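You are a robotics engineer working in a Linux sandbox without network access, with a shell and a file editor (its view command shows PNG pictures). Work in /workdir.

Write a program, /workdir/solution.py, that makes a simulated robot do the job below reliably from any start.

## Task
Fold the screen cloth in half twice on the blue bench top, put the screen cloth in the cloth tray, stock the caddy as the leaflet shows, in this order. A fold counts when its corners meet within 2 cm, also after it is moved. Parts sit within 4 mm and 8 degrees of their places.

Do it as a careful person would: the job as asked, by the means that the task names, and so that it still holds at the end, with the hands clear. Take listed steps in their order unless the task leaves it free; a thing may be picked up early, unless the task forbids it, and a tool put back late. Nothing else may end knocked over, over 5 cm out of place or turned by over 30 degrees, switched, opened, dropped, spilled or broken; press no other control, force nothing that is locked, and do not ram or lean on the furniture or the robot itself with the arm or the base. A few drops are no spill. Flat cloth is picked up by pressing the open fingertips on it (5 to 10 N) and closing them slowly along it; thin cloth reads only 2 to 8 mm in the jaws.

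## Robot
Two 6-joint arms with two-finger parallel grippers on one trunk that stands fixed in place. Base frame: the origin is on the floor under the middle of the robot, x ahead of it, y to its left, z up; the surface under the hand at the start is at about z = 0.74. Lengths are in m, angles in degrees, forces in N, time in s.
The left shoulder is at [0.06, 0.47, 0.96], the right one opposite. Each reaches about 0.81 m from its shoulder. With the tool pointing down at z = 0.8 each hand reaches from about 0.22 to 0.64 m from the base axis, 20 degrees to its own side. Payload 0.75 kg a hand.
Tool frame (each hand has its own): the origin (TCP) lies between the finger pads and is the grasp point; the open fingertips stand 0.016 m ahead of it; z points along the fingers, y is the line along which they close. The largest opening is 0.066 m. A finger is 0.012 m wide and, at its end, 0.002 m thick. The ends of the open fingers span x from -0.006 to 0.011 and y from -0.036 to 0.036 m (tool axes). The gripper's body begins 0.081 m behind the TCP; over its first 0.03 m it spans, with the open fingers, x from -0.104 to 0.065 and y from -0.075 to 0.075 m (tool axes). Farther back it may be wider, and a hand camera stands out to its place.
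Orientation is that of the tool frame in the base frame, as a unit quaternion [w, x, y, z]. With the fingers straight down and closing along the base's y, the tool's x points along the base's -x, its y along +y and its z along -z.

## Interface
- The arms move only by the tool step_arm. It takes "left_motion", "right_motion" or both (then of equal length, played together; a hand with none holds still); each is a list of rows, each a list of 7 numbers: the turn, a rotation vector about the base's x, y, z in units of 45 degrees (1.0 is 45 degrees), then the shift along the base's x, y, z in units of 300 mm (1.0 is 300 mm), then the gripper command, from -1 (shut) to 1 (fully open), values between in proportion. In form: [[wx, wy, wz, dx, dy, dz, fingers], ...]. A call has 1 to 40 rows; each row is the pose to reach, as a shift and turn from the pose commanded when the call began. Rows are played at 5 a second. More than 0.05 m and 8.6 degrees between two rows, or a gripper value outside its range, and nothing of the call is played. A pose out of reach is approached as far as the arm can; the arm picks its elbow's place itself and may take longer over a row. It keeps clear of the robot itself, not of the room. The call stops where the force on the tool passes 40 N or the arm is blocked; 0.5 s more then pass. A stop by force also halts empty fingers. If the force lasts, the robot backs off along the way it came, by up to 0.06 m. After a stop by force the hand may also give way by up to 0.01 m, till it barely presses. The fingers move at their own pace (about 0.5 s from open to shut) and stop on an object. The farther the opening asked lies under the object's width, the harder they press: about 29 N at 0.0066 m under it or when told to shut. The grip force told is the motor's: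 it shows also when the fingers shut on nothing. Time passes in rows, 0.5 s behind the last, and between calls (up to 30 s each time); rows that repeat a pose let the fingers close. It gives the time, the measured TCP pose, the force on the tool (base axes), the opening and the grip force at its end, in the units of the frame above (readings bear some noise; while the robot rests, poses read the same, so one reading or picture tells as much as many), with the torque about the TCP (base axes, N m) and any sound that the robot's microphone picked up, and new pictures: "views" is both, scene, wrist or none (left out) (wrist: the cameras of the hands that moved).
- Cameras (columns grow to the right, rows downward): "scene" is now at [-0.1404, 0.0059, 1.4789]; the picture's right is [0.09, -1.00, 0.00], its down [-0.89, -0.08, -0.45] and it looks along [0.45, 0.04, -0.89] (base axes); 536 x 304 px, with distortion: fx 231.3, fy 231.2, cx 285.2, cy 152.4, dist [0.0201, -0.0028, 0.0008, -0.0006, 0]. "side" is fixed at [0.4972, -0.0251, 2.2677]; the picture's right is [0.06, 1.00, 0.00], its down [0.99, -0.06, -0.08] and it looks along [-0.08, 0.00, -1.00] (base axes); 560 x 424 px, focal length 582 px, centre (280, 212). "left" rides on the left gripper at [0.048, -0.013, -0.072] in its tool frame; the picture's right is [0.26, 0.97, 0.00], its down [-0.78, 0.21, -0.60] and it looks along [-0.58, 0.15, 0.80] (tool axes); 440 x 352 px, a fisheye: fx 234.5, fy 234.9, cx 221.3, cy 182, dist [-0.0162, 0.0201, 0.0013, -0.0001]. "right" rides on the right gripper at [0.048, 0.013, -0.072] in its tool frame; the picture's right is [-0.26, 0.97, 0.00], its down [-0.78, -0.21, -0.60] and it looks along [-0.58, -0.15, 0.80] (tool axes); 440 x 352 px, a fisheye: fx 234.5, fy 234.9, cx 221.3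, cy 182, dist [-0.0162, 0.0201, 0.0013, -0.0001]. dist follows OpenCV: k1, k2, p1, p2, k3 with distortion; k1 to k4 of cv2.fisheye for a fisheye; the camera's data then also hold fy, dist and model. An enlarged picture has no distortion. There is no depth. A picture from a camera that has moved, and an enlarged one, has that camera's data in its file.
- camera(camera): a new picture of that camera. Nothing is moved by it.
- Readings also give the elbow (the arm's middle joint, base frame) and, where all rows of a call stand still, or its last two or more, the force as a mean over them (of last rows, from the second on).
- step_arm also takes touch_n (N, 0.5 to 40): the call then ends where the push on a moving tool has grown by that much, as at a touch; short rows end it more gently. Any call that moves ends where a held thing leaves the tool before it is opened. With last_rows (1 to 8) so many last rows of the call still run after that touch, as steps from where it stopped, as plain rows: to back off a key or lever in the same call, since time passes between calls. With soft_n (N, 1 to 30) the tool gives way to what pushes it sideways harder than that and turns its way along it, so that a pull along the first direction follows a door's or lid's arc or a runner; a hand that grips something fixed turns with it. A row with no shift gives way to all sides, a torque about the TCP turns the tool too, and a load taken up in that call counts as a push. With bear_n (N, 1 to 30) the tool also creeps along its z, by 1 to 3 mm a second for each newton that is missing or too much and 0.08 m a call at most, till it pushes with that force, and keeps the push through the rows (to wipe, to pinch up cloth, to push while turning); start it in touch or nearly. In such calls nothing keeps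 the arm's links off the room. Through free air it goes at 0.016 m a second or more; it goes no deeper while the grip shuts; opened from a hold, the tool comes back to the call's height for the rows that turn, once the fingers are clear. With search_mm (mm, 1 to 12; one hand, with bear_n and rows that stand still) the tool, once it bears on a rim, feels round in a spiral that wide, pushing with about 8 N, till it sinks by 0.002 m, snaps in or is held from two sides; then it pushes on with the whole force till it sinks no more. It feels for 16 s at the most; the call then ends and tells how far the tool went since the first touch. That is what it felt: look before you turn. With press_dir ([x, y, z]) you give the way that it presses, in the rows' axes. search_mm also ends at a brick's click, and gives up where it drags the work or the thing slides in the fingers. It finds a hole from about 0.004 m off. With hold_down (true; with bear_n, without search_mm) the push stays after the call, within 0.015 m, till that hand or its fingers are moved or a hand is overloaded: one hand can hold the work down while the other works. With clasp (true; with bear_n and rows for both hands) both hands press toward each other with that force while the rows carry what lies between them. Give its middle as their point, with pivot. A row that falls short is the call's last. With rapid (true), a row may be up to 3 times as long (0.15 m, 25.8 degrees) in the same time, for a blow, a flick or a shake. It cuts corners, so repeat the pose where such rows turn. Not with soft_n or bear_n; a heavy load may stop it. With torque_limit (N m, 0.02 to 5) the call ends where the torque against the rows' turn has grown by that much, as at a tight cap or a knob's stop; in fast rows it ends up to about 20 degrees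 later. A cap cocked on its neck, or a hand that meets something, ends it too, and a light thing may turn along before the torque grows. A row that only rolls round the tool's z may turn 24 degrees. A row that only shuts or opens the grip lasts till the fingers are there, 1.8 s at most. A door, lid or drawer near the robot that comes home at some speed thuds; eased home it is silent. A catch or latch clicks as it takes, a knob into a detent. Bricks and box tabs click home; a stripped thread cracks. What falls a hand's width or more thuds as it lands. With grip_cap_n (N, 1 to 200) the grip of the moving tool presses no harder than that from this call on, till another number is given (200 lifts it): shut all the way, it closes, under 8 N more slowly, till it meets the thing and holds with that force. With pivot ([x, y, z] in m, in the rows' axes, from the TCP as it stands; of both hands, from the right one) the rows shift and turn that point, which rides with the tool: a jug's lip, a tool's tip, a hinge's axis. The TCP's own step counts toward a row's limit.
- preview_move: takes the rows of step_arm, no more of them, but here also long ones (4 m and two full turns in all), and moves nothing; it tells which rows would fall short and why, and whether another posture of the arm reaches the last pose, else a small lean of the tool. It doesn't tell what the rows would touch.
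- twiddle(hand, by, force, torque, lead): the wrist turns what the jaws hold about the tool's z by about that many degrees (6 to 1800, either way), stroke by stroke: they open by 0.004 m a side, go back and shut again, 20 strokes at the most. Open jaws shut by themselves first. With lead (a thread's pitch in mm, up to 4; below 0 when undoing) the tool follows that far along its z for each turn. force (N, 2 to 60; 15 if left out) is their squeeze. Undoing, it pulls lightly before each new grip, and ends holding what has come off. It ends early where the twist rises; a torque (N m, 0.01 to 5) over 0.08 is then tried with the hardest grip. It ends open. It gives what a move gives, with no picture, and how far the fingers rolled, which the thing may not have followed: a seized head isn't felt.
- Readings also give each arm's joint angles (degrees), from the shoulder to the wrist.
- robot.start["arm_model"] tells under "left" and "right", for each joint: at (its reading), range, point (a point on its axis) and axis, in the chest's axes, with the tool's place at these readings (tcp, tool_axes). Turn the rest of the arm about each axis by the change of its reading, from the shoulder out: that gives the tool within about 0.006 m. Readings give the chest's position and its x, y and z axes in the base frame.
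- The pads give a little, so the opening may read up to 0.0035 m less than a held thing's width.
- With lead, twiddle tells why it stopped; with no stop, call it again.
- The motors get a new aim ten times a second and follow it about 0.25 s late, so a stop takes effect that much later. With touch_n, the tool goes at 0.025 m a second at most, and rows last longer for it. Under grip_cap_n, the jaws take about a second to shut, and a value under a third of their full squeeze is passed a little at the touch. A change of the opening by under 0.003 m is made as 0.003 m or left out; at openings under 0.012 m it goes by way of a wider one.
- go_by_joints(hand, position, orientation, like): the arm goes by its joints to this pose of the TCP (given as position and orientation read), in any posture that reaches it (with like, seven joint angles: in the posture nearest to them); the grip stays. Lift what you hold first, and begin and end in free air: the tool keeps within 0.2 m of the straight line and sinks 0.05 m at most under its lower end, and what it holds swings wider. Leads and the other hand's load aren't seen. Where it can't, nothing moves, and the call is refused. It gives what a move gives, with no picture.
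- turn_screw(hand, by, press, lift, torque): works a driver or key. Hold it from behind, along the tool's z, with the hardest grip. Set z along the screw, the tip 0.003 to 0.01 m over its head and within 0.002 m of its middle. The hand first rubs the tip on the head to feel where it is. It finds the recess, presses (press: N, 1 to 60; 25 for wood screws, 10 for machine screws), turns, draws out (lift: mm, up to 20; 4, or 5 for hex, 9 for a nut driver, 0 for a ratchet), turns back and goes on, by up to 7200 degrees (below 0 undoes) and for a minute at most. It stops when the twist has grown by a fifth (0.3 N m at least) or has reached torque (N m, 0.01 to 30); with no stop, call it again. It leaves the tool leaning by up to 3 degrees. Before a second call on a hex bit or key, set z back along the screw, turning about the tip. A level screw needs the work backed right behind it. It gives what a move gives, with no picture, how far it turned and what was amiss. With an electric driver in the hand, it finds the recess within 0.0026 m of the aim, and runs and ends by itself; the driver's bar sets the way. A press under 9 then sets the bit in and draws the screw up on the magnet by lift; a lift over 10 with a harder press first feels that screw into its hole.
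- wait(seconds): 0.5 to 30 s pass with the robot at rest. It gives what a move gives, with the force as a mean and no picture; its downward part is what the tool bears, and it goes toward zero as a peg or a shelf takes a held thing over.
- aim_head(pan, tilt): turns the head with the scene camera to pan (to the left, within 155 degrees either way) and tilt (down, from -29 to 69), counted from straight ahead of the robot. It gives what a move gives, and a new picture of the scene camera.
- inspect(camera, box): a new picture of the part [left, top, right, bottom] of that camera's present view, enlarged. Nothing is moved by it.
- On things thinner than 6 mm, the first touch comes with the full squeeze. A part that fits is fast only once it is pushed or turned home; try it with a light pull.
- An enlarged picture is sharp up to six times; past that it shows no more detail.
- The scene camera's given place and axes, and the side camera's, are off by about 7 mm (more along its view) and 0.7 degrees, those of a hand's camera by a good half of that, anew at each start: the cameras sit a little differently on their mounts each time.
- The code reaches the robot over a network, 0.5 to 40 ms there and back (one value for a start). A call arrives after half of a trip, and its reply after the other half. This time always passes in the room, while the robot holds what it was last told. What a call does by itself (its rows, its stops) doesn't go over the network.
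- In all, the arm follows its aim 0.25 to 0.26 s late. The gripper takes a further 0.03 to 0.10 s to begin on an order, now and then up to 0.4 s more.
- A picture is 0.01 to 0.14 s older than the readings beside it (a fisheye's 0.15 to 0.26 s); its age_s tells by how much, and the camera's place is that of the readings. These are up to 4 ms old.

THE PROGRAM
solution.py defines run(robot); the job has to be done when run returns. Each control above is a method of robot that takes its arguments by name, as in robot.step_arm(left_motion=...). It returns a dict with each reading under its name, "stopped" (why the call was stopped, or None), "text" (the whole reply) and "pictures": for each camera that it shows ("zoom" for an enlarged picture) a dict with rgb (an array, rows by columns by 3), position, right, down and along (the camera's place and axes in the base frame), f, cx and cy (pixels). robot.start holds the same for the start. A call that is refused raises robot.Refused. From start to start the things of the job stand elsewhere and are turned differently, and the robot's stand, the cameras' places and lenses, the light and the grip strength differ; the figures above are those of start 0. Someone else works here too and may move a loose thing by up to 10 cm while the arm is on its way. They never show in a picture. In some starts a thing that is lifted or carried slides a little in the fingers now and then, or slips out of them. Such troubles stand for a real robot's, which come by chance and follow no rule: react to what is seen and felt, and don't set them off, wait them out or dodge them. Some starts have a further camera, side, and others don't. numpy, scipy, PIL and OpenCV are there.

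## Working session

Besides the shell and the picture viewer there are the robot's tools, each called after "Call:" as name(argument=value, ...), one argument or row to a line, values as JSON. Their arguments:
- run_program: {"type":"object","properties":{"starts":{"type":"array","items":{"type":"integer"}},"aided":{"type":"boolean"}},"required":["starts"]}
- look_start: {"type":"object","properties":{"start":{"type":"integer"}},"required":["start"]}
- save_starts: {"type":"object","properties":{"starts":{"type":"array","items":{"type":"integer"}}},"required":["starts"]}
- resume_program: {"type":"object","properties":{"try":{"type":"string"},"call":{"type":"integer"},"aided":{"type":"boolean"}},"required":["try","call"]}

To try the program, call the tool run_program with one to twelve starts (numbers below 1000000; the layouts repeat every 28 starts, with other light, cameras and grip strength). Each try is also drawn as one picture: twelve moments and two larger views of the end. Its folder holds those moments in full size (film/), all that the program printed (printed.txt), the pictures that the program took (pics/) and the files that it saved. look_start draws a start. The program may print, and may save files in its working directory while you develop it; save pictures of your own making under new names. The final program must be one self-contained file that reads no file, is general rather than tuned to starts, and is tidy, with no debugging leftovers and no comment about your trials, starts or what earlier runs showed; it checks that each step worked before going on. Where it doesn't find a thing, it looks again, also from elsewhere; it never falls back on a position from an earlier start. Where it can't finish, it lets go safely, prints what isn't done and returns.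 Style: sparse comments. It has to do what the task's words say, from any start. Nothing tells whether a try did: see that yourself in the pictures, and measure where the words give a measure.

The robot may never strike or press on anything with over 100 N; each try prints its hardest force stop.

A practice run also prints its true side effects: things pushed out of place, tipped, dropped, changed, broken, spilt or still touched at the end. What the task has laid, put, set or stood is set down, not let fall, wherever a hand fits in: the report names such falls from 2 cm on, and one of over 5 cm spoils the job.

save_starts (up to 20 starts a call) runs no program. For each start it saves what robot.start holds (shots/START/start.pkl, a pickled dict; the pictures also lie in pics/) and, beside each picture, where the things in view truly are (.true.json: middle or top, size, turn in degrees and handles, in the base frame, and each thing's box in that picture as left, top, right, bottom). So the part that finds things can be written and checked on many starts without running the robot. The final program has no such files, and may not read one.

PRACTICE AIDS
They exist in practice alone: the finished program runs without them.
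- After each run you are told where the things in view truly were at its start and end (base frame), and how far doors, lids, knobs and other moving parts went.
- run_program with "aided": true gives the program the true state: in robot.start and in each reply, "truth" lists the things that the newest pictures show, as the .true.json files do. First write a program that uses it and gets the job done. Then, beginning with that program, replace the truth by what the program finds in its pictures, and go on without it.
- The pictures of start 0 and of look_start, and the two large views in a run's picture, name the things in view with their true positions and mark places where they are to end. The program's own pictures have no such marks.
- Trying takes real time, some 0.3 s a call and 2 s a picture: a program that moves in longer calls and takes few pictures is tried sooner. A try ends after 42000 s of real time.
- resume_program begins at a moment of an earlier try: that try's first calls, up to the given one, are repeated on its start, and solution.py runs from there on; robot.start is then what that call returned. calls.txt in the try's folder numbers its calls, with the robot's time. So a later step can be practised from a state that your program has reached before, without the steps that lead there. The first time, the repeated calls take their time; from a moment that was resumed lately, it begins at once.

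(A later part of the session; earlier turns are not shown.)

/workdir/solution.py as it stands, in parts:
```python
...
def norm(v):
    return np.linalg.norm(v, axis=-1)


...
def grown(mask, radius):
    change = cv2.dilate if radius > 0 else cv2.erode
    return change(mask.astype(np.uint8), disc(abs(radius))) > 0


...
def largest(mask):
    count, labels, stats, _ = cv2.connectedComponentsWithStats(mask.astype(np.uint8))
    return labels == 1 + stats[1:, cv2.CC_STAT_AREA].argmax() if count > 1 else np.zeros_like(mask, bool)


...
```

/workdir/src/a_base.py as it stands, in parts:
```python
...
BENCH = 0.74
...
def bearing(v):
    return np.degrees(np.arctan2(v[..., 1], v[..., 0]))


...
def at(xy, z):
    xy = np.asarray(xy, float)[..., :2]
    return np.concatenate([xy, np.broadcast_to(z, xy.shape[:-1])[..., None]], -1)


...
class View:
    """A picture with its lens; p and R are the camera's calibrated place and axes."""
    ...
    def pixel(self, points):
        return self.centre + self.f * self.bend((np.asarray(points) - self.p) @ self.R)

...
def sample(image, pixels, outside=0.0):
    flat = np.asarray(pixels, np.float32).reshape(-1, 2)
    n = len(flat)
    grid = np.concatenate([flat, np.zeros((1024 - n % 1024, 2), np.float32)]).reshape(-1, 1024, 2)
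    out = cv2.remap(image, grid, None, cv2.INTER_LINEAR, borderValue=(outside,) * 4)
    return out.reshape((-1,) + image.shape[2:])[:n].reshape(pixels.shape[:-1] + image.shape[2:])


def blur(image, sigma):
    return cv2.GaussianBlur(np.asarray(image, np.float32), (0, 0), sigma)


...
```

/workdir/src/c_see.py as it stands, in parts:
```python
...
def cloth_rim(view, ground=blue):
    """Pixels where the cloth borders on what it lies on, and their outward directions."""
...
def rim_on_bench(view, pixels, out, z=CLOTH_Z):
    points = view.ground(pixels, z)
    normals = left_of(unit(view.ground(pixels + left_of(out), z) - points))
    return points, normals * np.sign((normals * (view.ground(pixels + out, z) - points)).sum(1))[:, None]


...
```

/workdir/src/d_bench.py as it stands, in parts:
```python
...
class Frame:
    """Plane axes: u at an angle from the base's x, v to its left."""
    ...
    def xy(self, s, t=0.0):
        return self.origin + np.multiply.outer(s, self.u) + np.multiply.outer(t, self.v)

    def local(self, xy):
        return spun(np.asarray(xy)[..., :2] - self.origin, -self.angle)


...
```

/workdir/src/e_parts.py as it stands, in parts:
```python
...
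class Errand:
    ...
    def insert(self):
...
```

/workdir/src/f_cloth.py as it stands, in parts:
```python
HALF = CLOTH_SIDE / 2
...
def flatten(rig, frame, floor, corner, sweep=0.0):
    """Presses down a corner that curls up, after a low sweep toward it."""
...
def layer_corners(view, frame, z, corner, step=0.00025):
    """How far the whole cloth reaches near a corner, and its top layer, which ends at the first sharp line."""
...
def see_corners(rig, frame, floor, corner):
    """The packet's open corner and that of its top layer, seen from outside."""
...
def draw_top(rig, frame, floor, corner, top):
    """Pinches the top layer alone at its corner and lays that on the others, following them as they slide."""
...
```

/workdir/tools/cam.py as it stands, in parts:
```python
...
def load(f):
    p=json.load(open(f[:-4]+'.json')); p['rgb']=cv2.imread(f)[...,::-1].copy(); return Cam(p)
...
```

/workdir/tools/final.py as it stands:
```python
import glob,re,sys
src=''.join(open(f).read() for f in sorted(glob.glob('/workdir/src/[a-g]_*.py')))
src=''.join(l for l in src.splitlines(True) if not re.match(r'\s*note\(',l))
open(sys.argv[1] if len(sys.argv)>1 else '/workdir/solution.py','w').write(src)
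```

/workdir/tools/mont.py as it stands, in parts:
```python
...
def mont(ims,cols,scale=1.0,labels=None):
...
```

```bash
cd /workdir && cat exp/h1.py | cut -c1-260; cat tools/zm.py; sed -n 472,546p src/f_cloth.py
```

```text
RIG=[None]; KEEP={}; NK=[0]
def keep(tag,v,**k):
    cv2.imwrite('s_%s.png'%tag,v.rgb[...,::-1].astype(np.uint8)); d=dict(v.__dict__); d['rgb']=v.rgb.astype(np.uint8); d['likeness']={}
    pickle.dump(dict(view=d,truth=dict(RIG[0].robot.T),**k),open('k_%s.pkl'%tag,'wb'))
_w=Rig.wrist; _z=Rig.zoom
def _wr(self,h,box=None):
    v=_w(self,h,box); keep('%03d%s'%(self.robot.n,h[0]),v); return v
def _zo(self,p):
    v=_z(self,p); keep('%03dz'%self.robot.n,v); return v
Rig.wrist=_wr; Rig.zoom=_zo
mm=lambda a:' '.join('(%s)'%' '.join('%.0f'%(1000*v) for v in r) for r in a)
SC=[None]
def world(rig):
    """truth -> calibrated frame, by the spread cloth"""
    v,T=SC[0]; C=corners_in(rig,v); C=np.array([C[norm(C-t).argmin()] for t in T]); ang,sh=rigid_fit(T,C)
    return lambda xy: spun(np.array(xy)[...,:2],ang)+sh
_sc=see_cloth
def see_cloth(rig):
    v=_sc(rig)
    if rig.robot.T['screen cloth']['lies_open']>0.95 or SC[0] is None: SC[0]=v,tc(rig)[:,:2]
    return v
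def fmt(a): return ' '.join('%.1f'%x if isinstance(x,float) else str(np.round(x,1)) if isinstance(x,np.ndarray) else str(x) for x in a)
def true_off(rig,p):
    t=rig.robot.T[p.name]; C=rig.robot.T['cleaning caddy']; return 'true %s z%.0f t%d'%(((t['centre'][:2]-spun(p.hole,C['yaw'])-C['centre'][:2])*1000).round(1),(t['foot_top_z'][0]-CADDY_TOP)*1000,t['tilt'])
def note(tag,*a):
    rig=RIG[0]; T=rig.robot.T; n='#%d'%rig.robot.n
    if tag=='tray': t=a[0].tray; log('N tray',n,t and ((t.origin-world(rig)(T['cloth tray inside']['top']))*1000).round(),a[0].edge)
    elif tag=='parts':
        to=world(rig); log('N parts',n,'caddy %.2f'%a[1],((a[0].caddy[:2]-to(T['cleaning caddy']['centre']))*1000).round(),' '.join('%.2f/%.0f'%(e,1000*norm(xy[:2]-to(T[p.name]['centre']))) for p,(xy,e) in a[2].items()))
    elif tag=='cloth':
        f=a[0]; rig.zoom(around(f.xy(0.0),0.2)); t=T['screen cloth']; Q=tc(rig)[[3,0,1,2]]; L=np.c_[f.local(world(rig)(Q)),Q[:,2]-0.741]
        ex=[(np.array([np.nan if y is None else y for y in x])*1000) if isinstance(x,(list,np.ndarray)) else x for x in a[2:]]
        if a[1] in('f1','take','far'): txt=mm([L[1]-L[0],L[2]-L[3]])+' c3,c2 '+mm(L[[0,3],:2])
        else: txt=mm(L[1:]-L[0])+' max %.0f top %.0f c3 '%(1000*norm(Q[:,None]-Q).max(),t['top_z']*1000-740)+mm(L[:1])
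        log('C',a[1],n,txt,fmt(ex))
    elif tag=='hang':
        f=a[0]; rig.zoom(around(f.xy(0.0),0.2)); Q=tc(rig)[[3,0,1,2]]; log('N hang',n,mm(np.c_[f.local(world(rig)(Q)),Q[:,2]-0.741]))
    elif tag=='save': save(*a)
    elif tag=='look': rig.wrist(a[0])
    elif tag=='FAILED': log('FAILED',n,*a)
    elif a and isinstance(a[0],Part): log('P',tag,n,fmt([('%.2f'%x if isinstance(x,float) else x) for x in a[1:]]),true_off(rig,a[0]) if tag in('over','left','trouble','slid','held') else '')
    else: log('N',tag,n,fmt(a))
_run=run
BN=[None]; _bi=Bench.__init__
def _binit(self,rig): _bi(self,rig); BN[0]=self
Bench.__init__=_binit
_ri=Rig.__init__
def _init(self,robot): _ri(self,robot); RIG[0]=self
Rig.__init__=_init
def run(robot):
    _run(Spy(robot)); rig=RIG[0]; rig.aim_head(0,50); rig.zoom(area((0.2,-0.6),(0.7,0.6))); T=rig.robot.T; Q=tc(rig); tr=T['cloth tray inside']['top']
    log('R cloth max %.0f xy %.0f off %s'%(1000*norm(Q[:,None]-Q).max(),1000*norm((Q[:,None]-Q)[...,:2]).max(),mm([np.array(T['screen cloth']['centre'])-tr])),'| parts',*['ok' if norm(T[p.name]['centre'][:2]-spun(p.hole,T['cleaning caddy']['yaw'])-T['cleaning 
def plain(o):
    if isinstance(o,Part): return ('Part',o.name)
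    if isinstance(o,(View,Frame,Arm)): return (type(o).__name__,{k:({} if k=='likeness' else v) for k,v in o.__dict__.items()})
    return ('raw',o)
def unplain(o):
    if o[0]=='Part': return [p for p in PARTS if p.name==o[1]][0]
    if o[0]=='raw': return o[1]
    x=globals()[o[0]].__new__(globals()[o[0]]); x.__dict__.update(o[1]); return x
def save(tag,b,*more):
    rig=RIG[0]; b=b or BN[0]; rig.grip({'left':rig.arms['left'].order}); log('SAVE',tag,rig.robot.n)
    pickle.dump(dict(x=rig.calibration.x,arms={h:plain(a) for h,a in rig.arms.items()},whole=plain(rig.whole),head=rig.head,reading={k:v for k,v in rig.reading.items() if k!='pictures'},T=rig.robot.T,sc=(plain(SC[0][0]),SC[0][1]),
      parts={p.name:f for p,f in b.parts.items()},seated=[p.name for p in b.seated],caddy=b.caddy,tray=plain(b.tray),edge=b.edge,more=[plain(m) for m in more]),open('state_%s.pkl'%tag,'wb'))
def restore(robot,tag):
    import glob
    d=pickle.load(open(sorted(glob.glob('/workdir/runs/%s_start%d/state_%s.pkl'%(globals().get('FROM','*'),START,tag)))[0],'rb')); rig=RIG[0]=Rig.__new__(Rig); rig.robot=Spy(robot); rig.robot.T=d['T']
    rig.arms={h:unplain(a) for h,a in d['arms'].items()}; rig.calibration=Calibration(rig.arms); rig.calibration.x=d['x']; rig.calibration.solve(0); rig.whole=unplain(d['whole']); rig.head=d['head']; rig.reading=d['reading']; SC[0]=unplain(d['sc'][0]),d['sc'][
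    b=Bench(rig); P={p.name:p for p in PARTS}; b.parts={P[n]:f for n,f in d['parts'].items()}; b.seated=[P[n] for n in d['seated']]; b.caddy=d['caddy']; b.tray=unplain(d['tray']); b.edge=d['edge']
    return rig,b,*[unplain(m) for m in d['more']]
import sys,cv2,glob,numpy as np
sys.path.insert(0,'/workdir/tools'); from mont import mont
ims=[];lab=[]
for spec in sys.argv[3:]:
    d,ns=spec.split(':')
    for n in ns.split(','):
        i=cv2.imread(glob.glob(f'/workdir/runs/{d}/pics/{n}_*.png')[0]); s=400/max(i.shape[:2])
        i=cv2.resize(i,None,fx=s,fy=s,interpolation=cv2.INTER_AREA).astype(np.float32); i=np.clip(i*230/np.percentile(i[...,2],98),0,255).astype(np.uint8)
        ims.append(i); lab.append(d[-3:]+':'+n)
cv2.imwrite(sys.argv[1],mont(ims,int(sys.argv[2]),1.0,lab))
def layer_corners(view, frame, z, corner, step=0.00025):
    """How far the whole cloth reaches near a corner, and its top layer, which ends at the first sharp line."""
    places = corner + np.stack(np.meshgrid(*[np.arange(-0.05, 0.03, step)] * 2), -1)
    rgb = sample(view.rgb, view.pixel(at(frame.xy(places[..., 0], places[..., 1]), BENCH + z)))
    light, cloth, sharp = np.log(rgb[..., :2].sum(-1) + 20), grown(grown(yellow(blur(rgb, 2)), -2), 2), 0
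    for angle in range(0, 180, 12):
        a, b = np.moveaxis(spun(np.stack(np.meshgrid(*[np.arange(-14, 15)] * 2), -1), angle), -1, 0)
        kernel = a * np.exp(-a * a / 3.5 - b * b / 72)
        sharp = np.maximum(sharp, np.abs(cv2.filter2D(light - blur(light, 5), -1, 2 * kernel / np.abs(kernel).sum())))
    if cloth.mean() < 0.03:
        return None
    top = places[grown(largest(grown(cloth & (sharp < max(0.025, 3 * np.median(sharp[cloth]))), -5)), 5)]
    cloth = places[cloth]
    return cloth[cloth.sum(1) > cloth.sum(1).max() - 0.014].max(0) - 0.001, top[top.sum(1).argmax()] + 0.0025


def see_corners(rig, frame, floor, corner):
    """The packet's open corner and that of its top layer, seen from outside."""
    for _ in range(3):
        s, t = frame.local(frame.xy(*corner + 0.028) + 0.048 * toward(overhead(rig, frame, *corner, 0)[3]))
        go(rig, {"left": overhead(rig, frame, s, t, floor + 0.062)}, {"left": FULL_GAP}, rest=2)
        view = rig.wrist("left")
        pixels = view.pixel(at(frame.xy(*around(corner - 0.01, 0.04)[:, :2].T), BENCH + floor + 0.014)).clip(0, view.size - 1)
        found = layer_corners(rig.wrist("left", np.r_[pixels.min(0), pixels.max(0)]), frame, floor + 0.014, corner)
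        if found is not None and np.abs(found[0] - corner).max() < 0.022:
            return found
        corner = corner - 0.03 if found is None else found[0]
    raise Failed("the folded cloth's corner is not to be seen")


def draw_top(rig, frame, floor, corner, top):
    """Pinches the top layer alone at its corner and lays that on the others, following them as they slide."""
    def fingers(s, t, z):
        return {"left": across(rig, frame, s, t - 0.022, floor + z, 2)}
    gap = 0.038
    s, t = top[0] + 0.004 - gap / 2, top[1]
    go(rig, fingers(s, t, 0.05), {"left": gap})
    touch_down(rig, fingers(s, t, 0.004), gap, 3)
    close_by(rig, -frame.u, gap, 0.018)
    rig.move(fingers(frame.local(tip_of(rig.pose("left")))[0], t, 0.022), pace=0.005)
    note("cloth", frame, "pinched", rig.gap("left") * 1000)
    for z in (0.02, 0.018, 0.011):
        slid = edge_near(rim_in(rig.wrist("left"), frame, pale if floor else blue, floor + 0.004), corner - 0.036 * V, U, 0.014)
        s, t = corner[0] - 0.031 + (slid or 0), corner[1] - 0.002
        note("cloth", frame, "slid", [-0.003, slid])
        rig.move(fingers(s, t, z), pace=0.005)
    rig.move(fingers(s + 0.012, t, 0.012), {"left": 0.024}, pace=0.003, grip_cap_n=200)
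    together(rig, [fingers(s + 0.022, t, 0.013), fingers(s + 0.022, t, 0.05)], pace=0.006)


def even_up(rig, frame, floor, corner, overhang=None):
    """Lays the top layer's corner flat on the others; gives the open corner and its overhang.

    The third layer may overhang the lower two and hide them; where that is not given, corner tells where they end.
    """
    rim, top = see_corners(rig, frame, floor, corner)
    note("cloth", frame, "first", rim, top - rim)
    for sweep, limit, last in ((0, 0.0135 if floor else 0.016, False), (0.03, 0.018, False), (0.03, 0.024, True)):
        flatten(rig, frame, floor, top, sweep)
        rim, top = see_corners(rig, frame, floor, rim)
        if overhang is None:
            overhang = np.clip(rim[0] - corner[0], 0, 0.014)
        goal = rim - [0.7 * overhang, 0.005]
        note("cloth", frame, "seen", rim, top - rim, overhang * 1000, norm(top - goal) * 1000)
        if norm(top - goal) < limit:
            return rim, overhang
        if last:
            raise Failed("the folded cloth's corners do not meet")
        draw_top(rig, frame, floor, goal, top)
        rim, top = see_corners(rig, frame, floor, rim)
        note("cloth", frame, "drawn", rim, top - rim)
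```

```bash
cd /workdir && cat > tools/lc_data.py <<'E'
"""dataset of corner close-ups with truth"""
import sys,re,glob,pickle,os,numpy as np
sys.path.insert(0,'/workdir'); import sol_298 as S
P=lambda l:np.array([[int(x) for x in p.split()] for p in re.findall(r'\(([^)]*)\)',l)])
B=lambda l:[np.array([float(x) for x in p.split()]) for p in re.findall(r'\[([^]]*)\]',l)]
out=[]
for d in sorted(glob.glob('/workdir/runs/2*_*')):
    if not os.path.exists(d+'/log.txt'): continue
    for l in open(d+'/log.txt'):
        m=re.match(r'C (first|seen|drawn) #(\d+)',l)
        if not m: continue
        p=P(l); tray=p[3][2]>=3
        f=d+('/state_tray.pkl' if tray else '/state_packet.pkl'); k=d+'/k_%03dl.pkl'%int(m[2])
        if not os.path.exists(f):
            c=[x for x in sorted(glob.glob('/workdir/runs/2*_'+d.split('_')[-1]+f[len(d):])) if x<d]
            if not c: continue
            f=c[-1]
        if not os.path.exists(k): continue
        fr=pickle.load(open(f,'rb'))['more'][0][1]
        out.append(dict(tag=d.split('/')[-1].replace('start','')+':'+m[1][0]+m[2],kind=m[1],k=k,frame=fr,tray=tray,c=(p[:3]+p[3])/1000,c3=p[3]/1000,rim=B(l)[0]/1000,top=(B(l)[0]+B(l)[1])/1000))
pickle.dump(out,open('/tmp/lc.pkl','wb')); print(len(out))
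for kind in('first','seen','drawn'):
    e=np.array([(o['top']-o['rim'])-(o['c'][2,:2]-np.vstack([o['c'],o['c3']])[:,:2].max(0)) for o in out if o['kind']==kind])*1000
    print(kind,len(e),np.median(e,0),np.percentile(e[:,0],[2,10,25,75,90,98]).round(),(e[:,0]<-12).sum(),(e[:,0]>10).sum())
for o in out:
    e=((o['top']-o['rim'])-(o['c'][2,:2]-np.vstack([o['c'],o['c3']])[:,:2].max(0)))*1000
    if o['kind']=='seen' and abs(e[0])>9: print(o['tag'],o['tray'],e.round())
E
python3 tools/lc_data.py
```

```text
621
first 265 [ 0.  -1.8] [-3. -2. -1.  1.  2.  7.] 0 5
seen 309 [ 0.3 -1.8] [-3. -1. -1.  1.  2. 14.] 0 8
drawn 47 [ 0.5 -2. ] [-9. -4. -2.  2. 18. 22.] 0 7
220_463:s190 True [10. -1.]
226_463:s165 False [16.  0.]
238_471:s139 False [146.  46.]
238_471:s179 True [134.  70.]
241_476:s198 True [23.  1.]
241_477:s136 False [10.  4.]
278_506:s154 False [32.  3.]
278_506:s198 True [14.  8.]
291_524:s114 False [ 16. -10.]
```

```bash
cd /workdir && cat > tools/lc575.py <<'E'
import sys,json,cv2,numpy as np
sys.path[:0]=['/workdir','/workdir/tools']; from sol_298 import *; from mont import mont
ims=[]
for n in ('116','125','144','153','171','182'):
    p='/workdir/runs/298_start575/pics/%s_zoom'%n; d=json.load(open(p+'.json')); d['rgb']=cv2.imread(p+'.png')[...,::-1]; v=View(d,'left')
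    pts,nr=rim_on_bench(v,*cloth_rim(v),BENCH+0.014)
    fr=Frame(np.zeros(2),np.degrees(np.angle(np.exp(4j*np.radians(bearing(nr))).sum()))/4); L=fr.local(pts); c=L[L.sum(1).argmax()]
    rim,top=layer_corners(v,fr,0.014,c); print(n,fr.angle.round(),((top-rim)*1000).round())
    places=c+np.stack(np.meshgrid(*[np.arange(-0.05,0.03,0.00025)]*2),-1)
    im=sample(v.rgb,v.pixel(at(fr.xy(places[...,0],places[...,1]),BENCH+0.014)))[...,::-1].astype(np.uint8).copy()
    b=cv2.cvtColor(np.clip(128+6*(im[...,0]-blur(im[...,0],6)),0,255).astype(np.uint8),cv2.COLOR_GRAY2BGR)
    for q,col in((rim,(0,255,0)),(top,(0,0,255))): cv2.circle(im,tuple(int(x) for x in (q-c+0.05)/0.00025),4,col,-1)
    ims+= [im[::-1],b[::-1]]
cv2.imwrite('/tmp/lc575.png',mont(ims,4,1.1))
E
python3 tools/lc575.py
```

```text
116 -7.0 [-17.  -9.]
125 -10.0 [-20.  -2.]
144 -10.0 [-29.  -5.]
153 -11.0 [-27.  -4.]
171 -5.0 [-6. -9.]
182 10.0 [-12. -10.]
```

View /tmp/lc575.png

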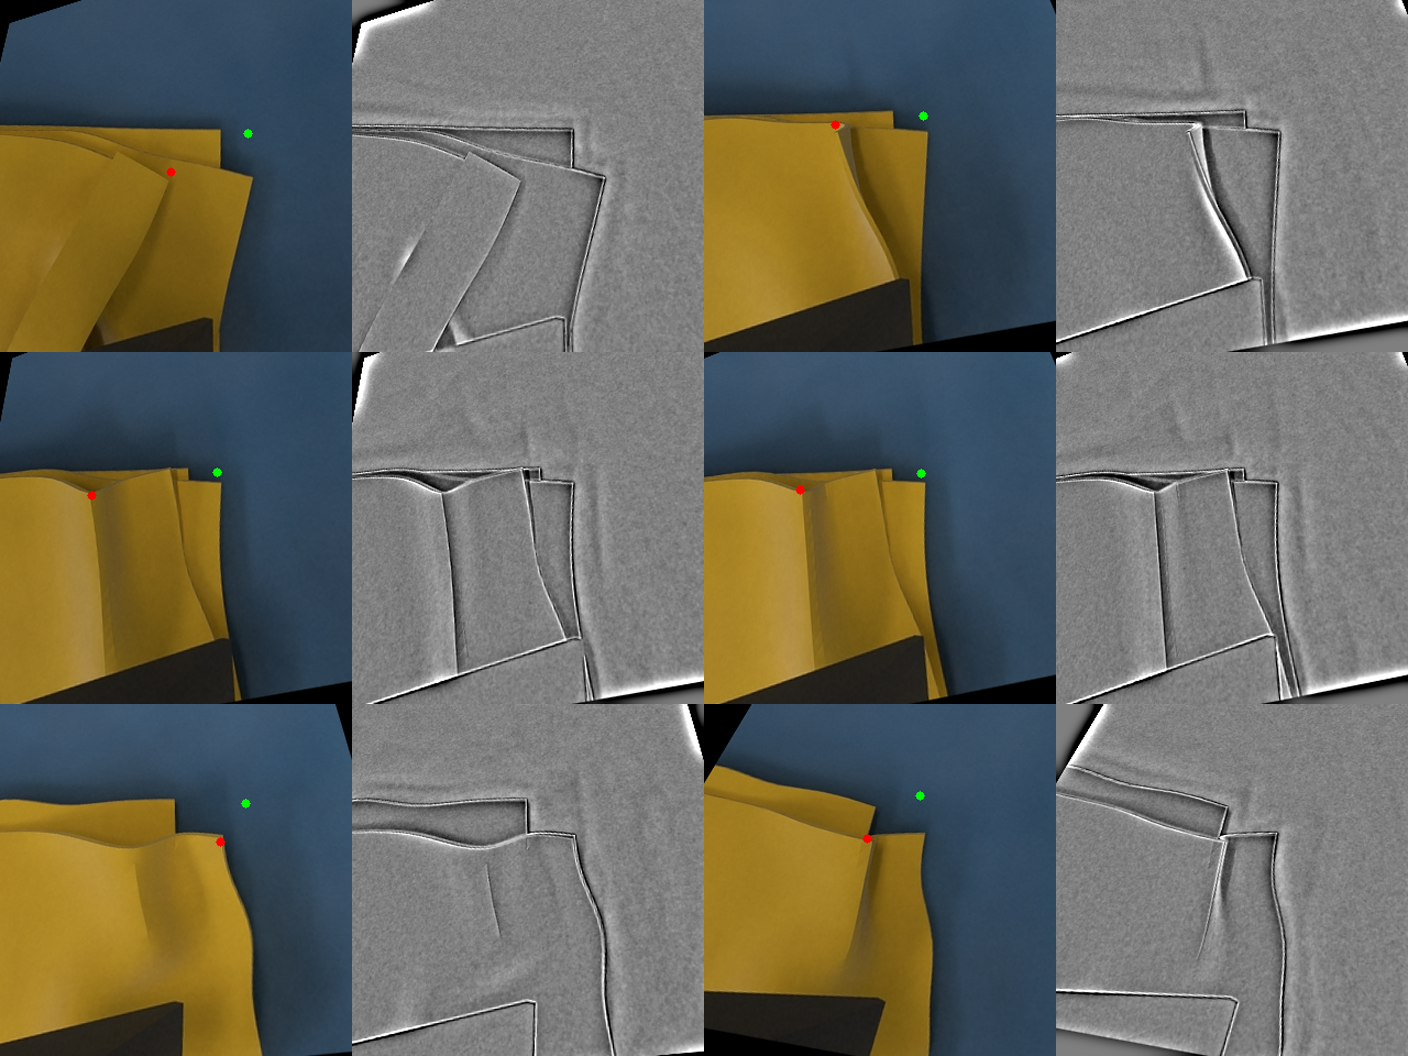

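```bash
cd /workdir && cat tools/ed.py && cp src/f_cloth.py old/f_cloth_298.py && python3 - <<'E'
p='/workdir/src/f_cloth.py'; s=open(p).read()
def sub(a,b):
    global s
    assert s.count(a)==1,(s.count(a),a); s=s.replace(a,b)
sub('''def layer_corners(view, frame, z, corner, step=0.00025):
    """How far the whole cloth reaches near a corner, and its top layer, which ends at the first sharp line."""
''','''def layer_corners(view, frame, z, corner, depth, step=0.00025):
    """How far the whole cloth reaches near a corner, and its top layer, which ends at the first sharp line.

    A line that lies deeper than depth inside the cloth's end is taken for a ridge.
    """
''')
sub('''    top = places[grown(largest(grown(cloth & (sharp < max(0.025, 3 * np.median(sharp[cloth]))), -5)), 5)]
    cloth = places[cloth]
    return cloth[cloth.sum(1) > cloth.sum(1).max() - 0.014].max(0) - 0.001, top[top.sum(1).argmax()] + 0.0025
''','''    reach = places.sum(-1)
    rim = places[cloth & (reach > reach[cloth].max() - 0.014)].max(0) - 0.001
    plain = (sharp < max(0.025, 3 * np.median(sharp[cloth]))) | (places < rim - [depth, 0.028]).all(-1)
    top = places[grown(largest(grown(cloth & plain, -5)), 5)]
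    return rim, top[top.sum(1).argmax()] + 0.0025
''')
sub('def see_corners(rig, frame, floor, corner):','def see_corners(rig, frame, floor, corner, depth):')
sub('frame, floor + 0.014, corner)\n        if found','frame, floor + 0.014, corner, depth)\n        if found')
sub('''    rim, top = see_corners(rig, frame, floor, corner)
''','''    depth = HALF
    rim, top = see_corners(rig, frame, floor, corner, depth)
''')
sub('''        flatten(rig, frame, floor, top, sweep)
        rim, top = see_corners(rig, frame, floor, rim)
''','''        flatten(rig, frame, floor, top, sweep)
        rim, top = see_corners(rig, frame, floor, rim, depth)
''')
sub('''        draw_top(rig, frame, floor, goal, top)
        rim, top = see_corners(rig, frame, floor, rim)
''','''        draw_top(rig, frame, floor, goal, top)
        depth = max(rim[0] - top[0], 0.016) + 0.004
        rim, top = see_corners(rig, frame, floor, rim, depth)
''')
open(p,'w').write(s)
E
python3 tools/final.py && python3 tools/lint.py && cp solution.py /tmp/sol_new.py && cp sol_298.py solution.py && cat > tools/lc_test.py <<'E'
import sys,pickle,json,cv2,numpy as np
sys.path[:0]=['/tmp']; from sol_new import *
D=pickle.load(open('/tmp/lc.pkl','rb'))
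for i,o in enumerate(D):
    if o['kind']!='drawn' or i+1>=len(D) or D[i-1]['kind']!='seen': continue
    b=D[i-1]; depth=max(b['rim'][0]-b['top'][0],0.016)+0.004; row=[]
    for x in (o,D[i+1]):
        if x['tag'][:7]!=o['tag'][:7]: continue
        v=View.__new__(View); v.__dict__.update(pickle.load(open(x['k'],'rb'))['view']); v.rgb=v.rgb.astype(np.float32)
        f=Frame.__new__(Frame); f.__dict__.update(x['frame']); z=0.014+0.004*x['tray']
        true=x['c'][2,:2]-np.vstack([x['c'],x['c3']])[:,:2].max(0)
        r=[layer_corners(v,f,z,x['rim'],d) for d in (0.15,depth)]
        if r[0] is None: continue
        row.append('true %4.0f old %4.0f new %4.0f%s'%(true[0]*1000,*[(t-m)[0]*1000 for m,t in r],' *' if norm(r[0][1]-r[1][1])>0.002 else '  '))
    print(o['tag'],'depth %.0f'%(depth*1000),' | '.join(row))
for n in ('144','153'):
    p='/workdir/runs/298_start575/pics/%s_zoom'%n; d=json.load(open(p+'.json')); d['rgb']=cv2.imread(p+'.png')[...,::-1]; v=View(d,'left')
    pts,nr=rim_on_bench(v,*cloth_rim(v),BENCH+0.014)
    fr=Frame(np.zeros(2),-9); L=fr.local(pts); c=L[L.sum(1).argmax()]
    rim,top=layer_corners(v,fr,0.014,c,0.024); print(n,((top-rim)*1000).round())
E
python3 tools/lc_test.py
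```

```text
def sub(path,*pairs):
    s=open(path).read()
    for a,b in zip(pairs[::2],pairs[1::2]):
        assert s.count(a)==1,(s.count(a),a)
        s=s.replace(a,b)
    open(path,'w').write(s)
207_426:d183 depth 20 true  -12 old  -11 new  -11   | true   -6 old   -6 new   -6  
207_431:d169 depth 22 true  -11 old  -13 new  -13   | true  -16 old  -12 new  -12  
207_433:d167 depth 23 true  -18 old  -18 new  -18   | true  -19 old  -18 new  -18  
207_433:d201 depth 22 true  -13 old  -13 new  -13   | true   -9 old   -8 new   -8  
207_437:d166 depth 21 true   -9 old  -11 new  -11   | true   -5 old   -6 new   -6  
208_442:d205 depth 24 true  -10 old   -9 new   -9   | true   -6 old   -5 new   -5  
219_452:d191 depth 20 true   -9 old  -11 new  -11   | true   -8 old   -9 new   -9  
220_337:d178 depth 20 true   -7 old   -9 new   -9   | true  -13 old  -10 new  -10  
220_358:d195 depth 20 true  -22 old    1 new  -20 * | true  -19 old  -17 new  -17  
220_358:d232 depth 21 true  -11 old   -9 new   -9   | true   -5 old   -3 new   -3  
220_452:d191 depth 20 true  -12 old  -10 new  -10   | true  -14 old  -10 new  -10  
220_459:d200 depth 26 true  -18 old  -16 new  -16   | true  -18 old  -13 new  -13  
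220_463:d179 depth 32 true  -23 old  -25 new  -25   | true  -24 old  -15 new  -15  
220_464:d198 depth 20 true  -17 old  -21 new  -21   | true  -11 old   -9 new   -9  
220_465:d177 depth 20 true  -10 old   -1 new   -1   | true  -15 old  -14 new  -14  
220_465:d211 depth 20 true  -11 old  -11 new  -11   | true   -1 old   -9 new   -9  
226_358:d191 depth 20 true  -18 old  -18 new  -18   | true  -17 old  -16 new  -16  
226_358:d226 depth 20 true   -5 old   -7 new   -7   | true   -6 old   -5 new   -5  
226_460:d170 depth 20 true  -12 old   -9 new   -9   | true  -15 old  -10 new  -10  
226_463:d155 depth 20 true  -24 old  -25 new  -14 * | true  -18 old   -2 new   -2  
226_463:d231 depth 39 true  -16 old  -22 new  -22   | true  -17 old  -21 new  -21  
226_463:d264 depth 25 true  -10 old  -12 new  -12   | true  -13 old  -10 new  -10  
238_459:d175 depth 20 true  -19 old    2 new    2   | true  -16 old  -15 new  -15  
238_459:d208 depth 20 true   -7 old  -11 new  -11   | true   -2 old  -10 new  -10  
238_466:d192 depth 20 true  -11 old  -11 new  -11   | true  -13 old  -10 new  -10  
238_467:d174 depth 20 true  -11 old  -15 new  -15   | true  -12 old  -11 new  -11  
241_474:d155 depth 20 true   -7 old   -5 new   -5   | true  -10 old   -4 new   -4  
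241_474:d228 depth 20 true  -11 old  -10 new  -10   | true  -10 old   -6 new   -6  
241_476:d187 depth 20 true  -19 old    2 new    2   | true  -20 old    2 new    2  
245_476:d35 depth 20 true  -14 old    2 new    2   | true    0 old    0 new    0  
246_466:d35 depth 20 true  -19 old  -18 new  -18   | true  -11 old  -12 new  -12  
247_358:d36 depth 20 true  -16 old  -15 new  -15   | true  -17 old  -15 new  -15  
248_459:d35 depth 20 true  -14 old  -13 new  -13   | true   -8 old   -7 new   -7  
269_466:d36 depth 20 true   -8 old    1 new    1   | true   -7 old   -6 new   -6  
270_459:d35 depth 20 true  -17 old    3 new    3   | true  -13 old  -16 new    1 *
270_459:d66 depth 20 true   -4 old   -6 new   -6   | true   -3 old   -3 new   -3  
272_476:d36 depth 20 true   -2 old    3 new    3   | true   -1 old    1 new    1  
278_430:d189 depth 20 true  -13 old  -11 new  -11   | true   -6 old  -11 new  -11  
278_498:d199 depth 21 true   -9 old  -11 new  -11   | true   -7 old   -8 new   -8  
279_523:d184 depth 20 true  -16 old    2 new    2   | true   -8 old  -14 new  -14  
279_523:d216 depth 20 true   -1 old  -10 new  -10   | true    0 old   -2 new   -2  
279_527:d190 depth 20 true  -10 old  -14 new  -14   | true   -6 old   -7 new   -7  
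279_530:d176 depth 20 true  -21 old    1 new    1   | true  -13 old  -13 new  -13  
291_506:d191 depth 20 true   -5 old   -4 new   -4   | true    0 old    2 new    2  
291_524:d135 depth 29 true  -39 old  -23 new  -23   | true  -16 old  -13 new  -13  
291_525:d216 depth 20 true  -13 old  -13 new  -13   | true  -12 old  -12 new  -12  
292_537:d195 depth 21 true  -13 old  -15 new  -15   | true   -9 old  -10 new  -10  
144 [-10.  -1.]
153 [-9. -1.]
```

```bash
cd /workdir; ls -d runs/* | awk -F'start' '$2%28==25' | tr '\n' ' '; for r in 242 243 244; do cat runs/${r}_*/log.txt | cut -c1-200 | tail -40; done; ls -t exp | head -12; cat exp/e78.py | cut -c1-220
```

```text
runs/042_start333 runs/074_start137 runs/081_start165 runs/084_start193 runs/084_start221 runs/110_start221 runs/111_start221 runs/112_start221 runs/241_start473 runs/243_start473 runs/244_start473 runs/252_start501 N tray #2 [-1. -2.] 0.23800000000000007
N packet #4 [ 0.8 -0. ] [153.4 152.5] -0.1
N crease #7 5.9
N land #12 [-8.3 -5.1] -10.9 3.9 -5.2
C land #12 (2 7 2) (12 6 10) (5 4 14) max 17 top 21 c3 (62 65 0) 
C hold #14 (2 7 2) (12 7 10) (1 7 14) max 17 top 20 c3 (63 65 0) 15.4
C s1 #17 (2 7 2) (10 6 10) (-4 8 15) max 17 top 44 c3 (72 63 0) 10.1
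C s3 #20 (2 7 2) (10 7 10) (-4 8 15) max 18 top 58 c3 (73 60 0) 10.1
C s7 #23 (2 7 2) (11 6 10) (-3 7 15) max 17 top 62 c3 (75 56 0) 10.1
C s11 #26 (3 6 2) (10 6 10) (-3 8 14) max 16 top 68 c3 (76 55 0) 9.9
C s16 #29 (2 7 1) (10 7 4) (-2 10 12) max 16 top 68 c3 (78 59 0) 9.9
C s20 #32 (2 6 2) (7 7 10) (-8 10 15) max 20 top 34 c3 (72 67 4) 9.9
C off #36 (2 6 1) (6 7 11) (-10 9 15) max 20 top 25 c3 (69 67 4) 35.9
N tray #40 [-1. -2.] 0.23800000000000007
N packet #42 [0.1 0.3] [162.8 156. ] 1.5
N tray #27 [1. 0.] 0.23800000000000007
N parts #31 caddy 0.18 [ 1. -1.] 0.78/3 0.75/2 0.75/4 0.83/2 0.81/3 0.68/1 0.83/3 0.76/1
a # 40 right [ 0.51  -0.165  0.77  74.487  0.145  0.012] gap 0.0229 F [6.8, 4.8, 6.0] 21.3
{'name': 'cleaning caddy', 'centre': [0.483, -0.249, 0.754], 'size': [0.24, 0.125, 0.028], 'yaw': 74.0, 'tilt': 0, 'foot_top_z': [0.74, 0.768]}
SAVE hook 41
b # 44 right [ 0.507 -0.167  0.792 74.988 -1.159  0.38 ] gap 0.0229 F [1.1, -1.1, -15.3] 21.0
{'name': 'cleaning caddy', 'centre': [0.481, -0.251, 0.766], 'size': [0.24, 0.125, 0.028], 'yaw': 75.0, 'tilt': 6, 'foot_top_z': [0.74, 0.793]}
MOVED call 45 sticker tub [0.337, -0.151, 0.769] [0.347, -0.152, 0.769]
c # 47 right [ 0.508 -0.169  0.836 74.029 -1.75   1.312] gap 0.0229 F [3.7, 1.4, -17.3] 21.1
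{'name': 'cleaning caddy', 'centre': [0.481, -0.249, 0.792], 'size': [0.24, 0.125, 0.028], 'yaw': 73.0, 'tilt': 19, 'foot_top_z': [0.74, 0.845]}
FAILED #48 end
STOP call 49 stopped in row 2 (right hand): the force on the tool changed by as much as was asked; the commanded pose now lies on the row's line, as far along as the tool got
R cloth max 407 xy 407 off (53 -353 -2) | parts true [-181.6  -59.1] z-29 t0 true [-163.2  161.2] z-29 t0 true [-231.5 -243.7] z-29 t0 true [-100.6 -230.6] z-29 t0 true [-187.8   15.2] z-29 t0 true [-
a # 4 left [  0.457  -0.112   0.814 -59.718  38.252   2.45 ] gap 0.0499 F [-4.8, 11.7, 11.5] 0.1
a # 4 right [ 0.51  -0.168  0.849 73.832 -1.019  0.174] gap 0.0229 F [7.5, 1.0, -16.3] 20.5
[0.74, 0.858]
b # 7 left [  0.456  -0.114   0.814 -58.759  38.71    1.642] gap 0.0025 F [-12.0, 20.3, 11.5] 21.8
b # 7 right [ 0.511 -0.169  0.849 73.983 -1.225 -0.103] gap 0.0229 F [4.7, -0.5, -17.5] 21.1
[0.74, 0.859]
c # 10 left [  0.463  -0.125   0.814 -57.619  41.413   1.168] gap 0.0025 F [-13.1, 21.2, 18.7] 21.2
c # 10 right [ 0.514 -0.173  0.85  73.396 -1.543 -0.733] gap 0.0229 F [6.8, 0.4, -18.3] 20.9
[0.74, 0.86]
d # 13 left [  0.435  -0.08    0.826 -59.456  40.256   1.772] gap 0.0025 F [13.3, -21.8, -1.2] 20.5
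d # 13 right [ 0.501 -0.154  0.851 75.396 -0.206  0.848] gap 0.0229 F [2.2, 7.2, -14.0] 21.0
[0.74, 0.861]
e # 16 left [  0.43   -0.064   0.86  -59.425  37.818   1.65 ] gap 0.0025 F [16.2, -26.2, -10.3] 20.9
e # 16 right [ 0.498 -0.145  0.862 74.968  1.278  0.694] gap 0.0229 F [-2.9, 9.2, -7.0] 20.6
[0.74, 0.874]
STOP call 17 stopped in row 20 (left hand): the force on the tool passed its limit at 40 N (the readings are from after the stop); the commanded pose is now the measured one
f # 19 left [  0.455  -0.089   0.901 -58.527  34.039   1.886] gap 0.0025 F [12.5, -15.8, 3.1] 21.0
f # 19 right [ 0.512 -0.158  0.881 72.903  2.247 -1.422] gap 0.0242 F [4.1, 4.6, -0.7] 21.0
[0.74, 0.902]
arg.py
e87.py
e86.py
e85.py
e84.py
e83.py
e82.py
e81.py
nop.py
e80.py
e79.py
e78.py
FROM='243'
def run(robot):
    rig,bench,start,corner=restore(robot,'hook'); L=rig.arms['left']
    def look(tag,z):
        v=rig.wrist('left'); c=v.pixel(at(corner,BENCH+z)); c=np.clip(c,[110,88],[330,264])
        cv2.imwrite('t_%s.png'%tag,rig.wrist('left',np.r_[c-[110,88],c+[110,88]]).rgb[...,::-1].astype(np.uint8)); st(rig,tag); log(rig.robot.T['cleaning caddy']['foot_top_z'])
    rig.move({'right':raised(start,0.085)},pace=0.005,rest=3)
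    # pinch the tent just under the corner
    go(rig,{'left':[fingers_at(L,corner+[-0.02,0.05],0.07,-60),fingers_at(L,corner+[-0.003,0.004],0.035,-60)]},{'left':0.05},pace=0.006,rest=2); look('a',0.06)
    rig.grip({'left':0.0},rows=3,rest=2,grip_cap_n=200); look('b',0.06)
    p=rig.pose('left')
    for tag,d in (('c',[0,-0.005,-0.03]),('d',[-0.02,0.04,0.0]),('e',[-0.02,0.05,0.06]),('f',[0,0.01,0.13])):
        rig.move({'left':p+[*d,0,0,0]},pace=0.005,rest=5); look(tag,0.06)
```

View /workdir/runs/252_start501/film.png

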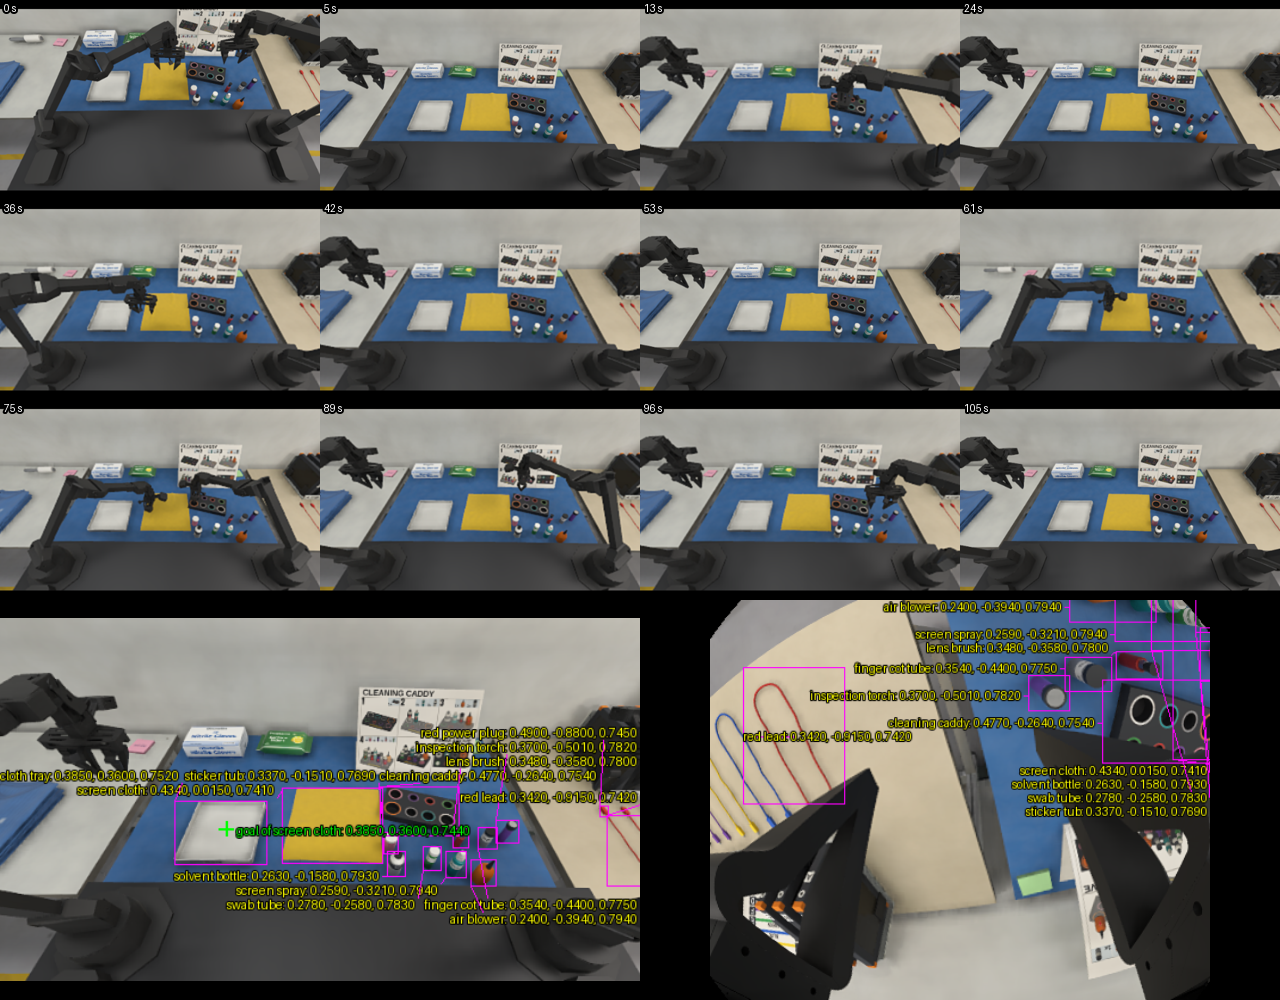

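```bash
cd /workdir && python3 tools/final.py && python3 tools/lint.py && cp solution.py sol_299.py && diff sol_298.py sol_299.py
```

```text
1712,1713c1712,1716
< def layer_corners(view, frame, z, corner, step=0.00025):
<     """How far the whole cloth reaches near a corner, and its top layer, which ends at the first sharp line."""
---
> def layer_corners(view, frame, z, corner, depth, step=0.00025):
>     """How far the whole cloth reaches near a corner, and its top layer, which ends at the first sharp line.
> 
>     A line that lies deeper than depth inside the cloth's end is taken for a ridge.
>     """
1723,1725c1726,1730
<     top = places[grown(largest(grown(cloth & (sharp < max(0.025, 3 * np.median(sharp[cloth]))), -5)), 5)]
<     cloth = places[cloth]
<     return cloth[cloth.sum(1) > cloth.sum(1).max() - 0.014].max(0) - 0.001, top[top.sum(1).argmax()] + 0.0025
---
>     reach = places.sum(-1)
>     rim = places[cloth & (reach > reach[cloth].max() - 0.014)].max(0) - 0.001
>     plain = (sharp < max(0.025, 3 * np.median(sharp[cloth]))) | (places < rim - [depth, 0.028]).all(-1)
>     top = places[grown(largest(grown(cloth & plain, -5)), 5)]
>     return rim, top[top.sum(1).argmax()] + 0.0025
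1728c1733
< def see_corners(rig, frame, floor, corner):
---
> def see_corners(rig, frame, floor, corner, depth):
1735c1740
<         found = layer_corners(rig.wrist("left", np.r_[pixels.min(0), pixels.max(0)]), frame, floor + 0.014, corner)
---
>         found = layer_corners(rig.wrist("left", np.r_[pixels.min(0), pixels.max(0)]), frame, floor + 0.014, corner, depth)
1765c1770,1771
<     rim, top = see_corners(rig, frame, floor, corner)
---
>     depth = HALF
>     rim, top = see_corners(rig, frame, floor, corner, depth)
1768c1774
<         rim, top = see_corners(rig, frame, floor, rim)
---
>         rim, top = see_corners(rig, frame, floor, rim, depth)
1777c1783,1784
<         rim, top = see_corners(rig, frame, floor, rim)
---
>         depth = max(rim[0] - top[0], 0.016) + 0.004
>         rim, top = see_corners(rig, frame, floor, rim, depth)
```

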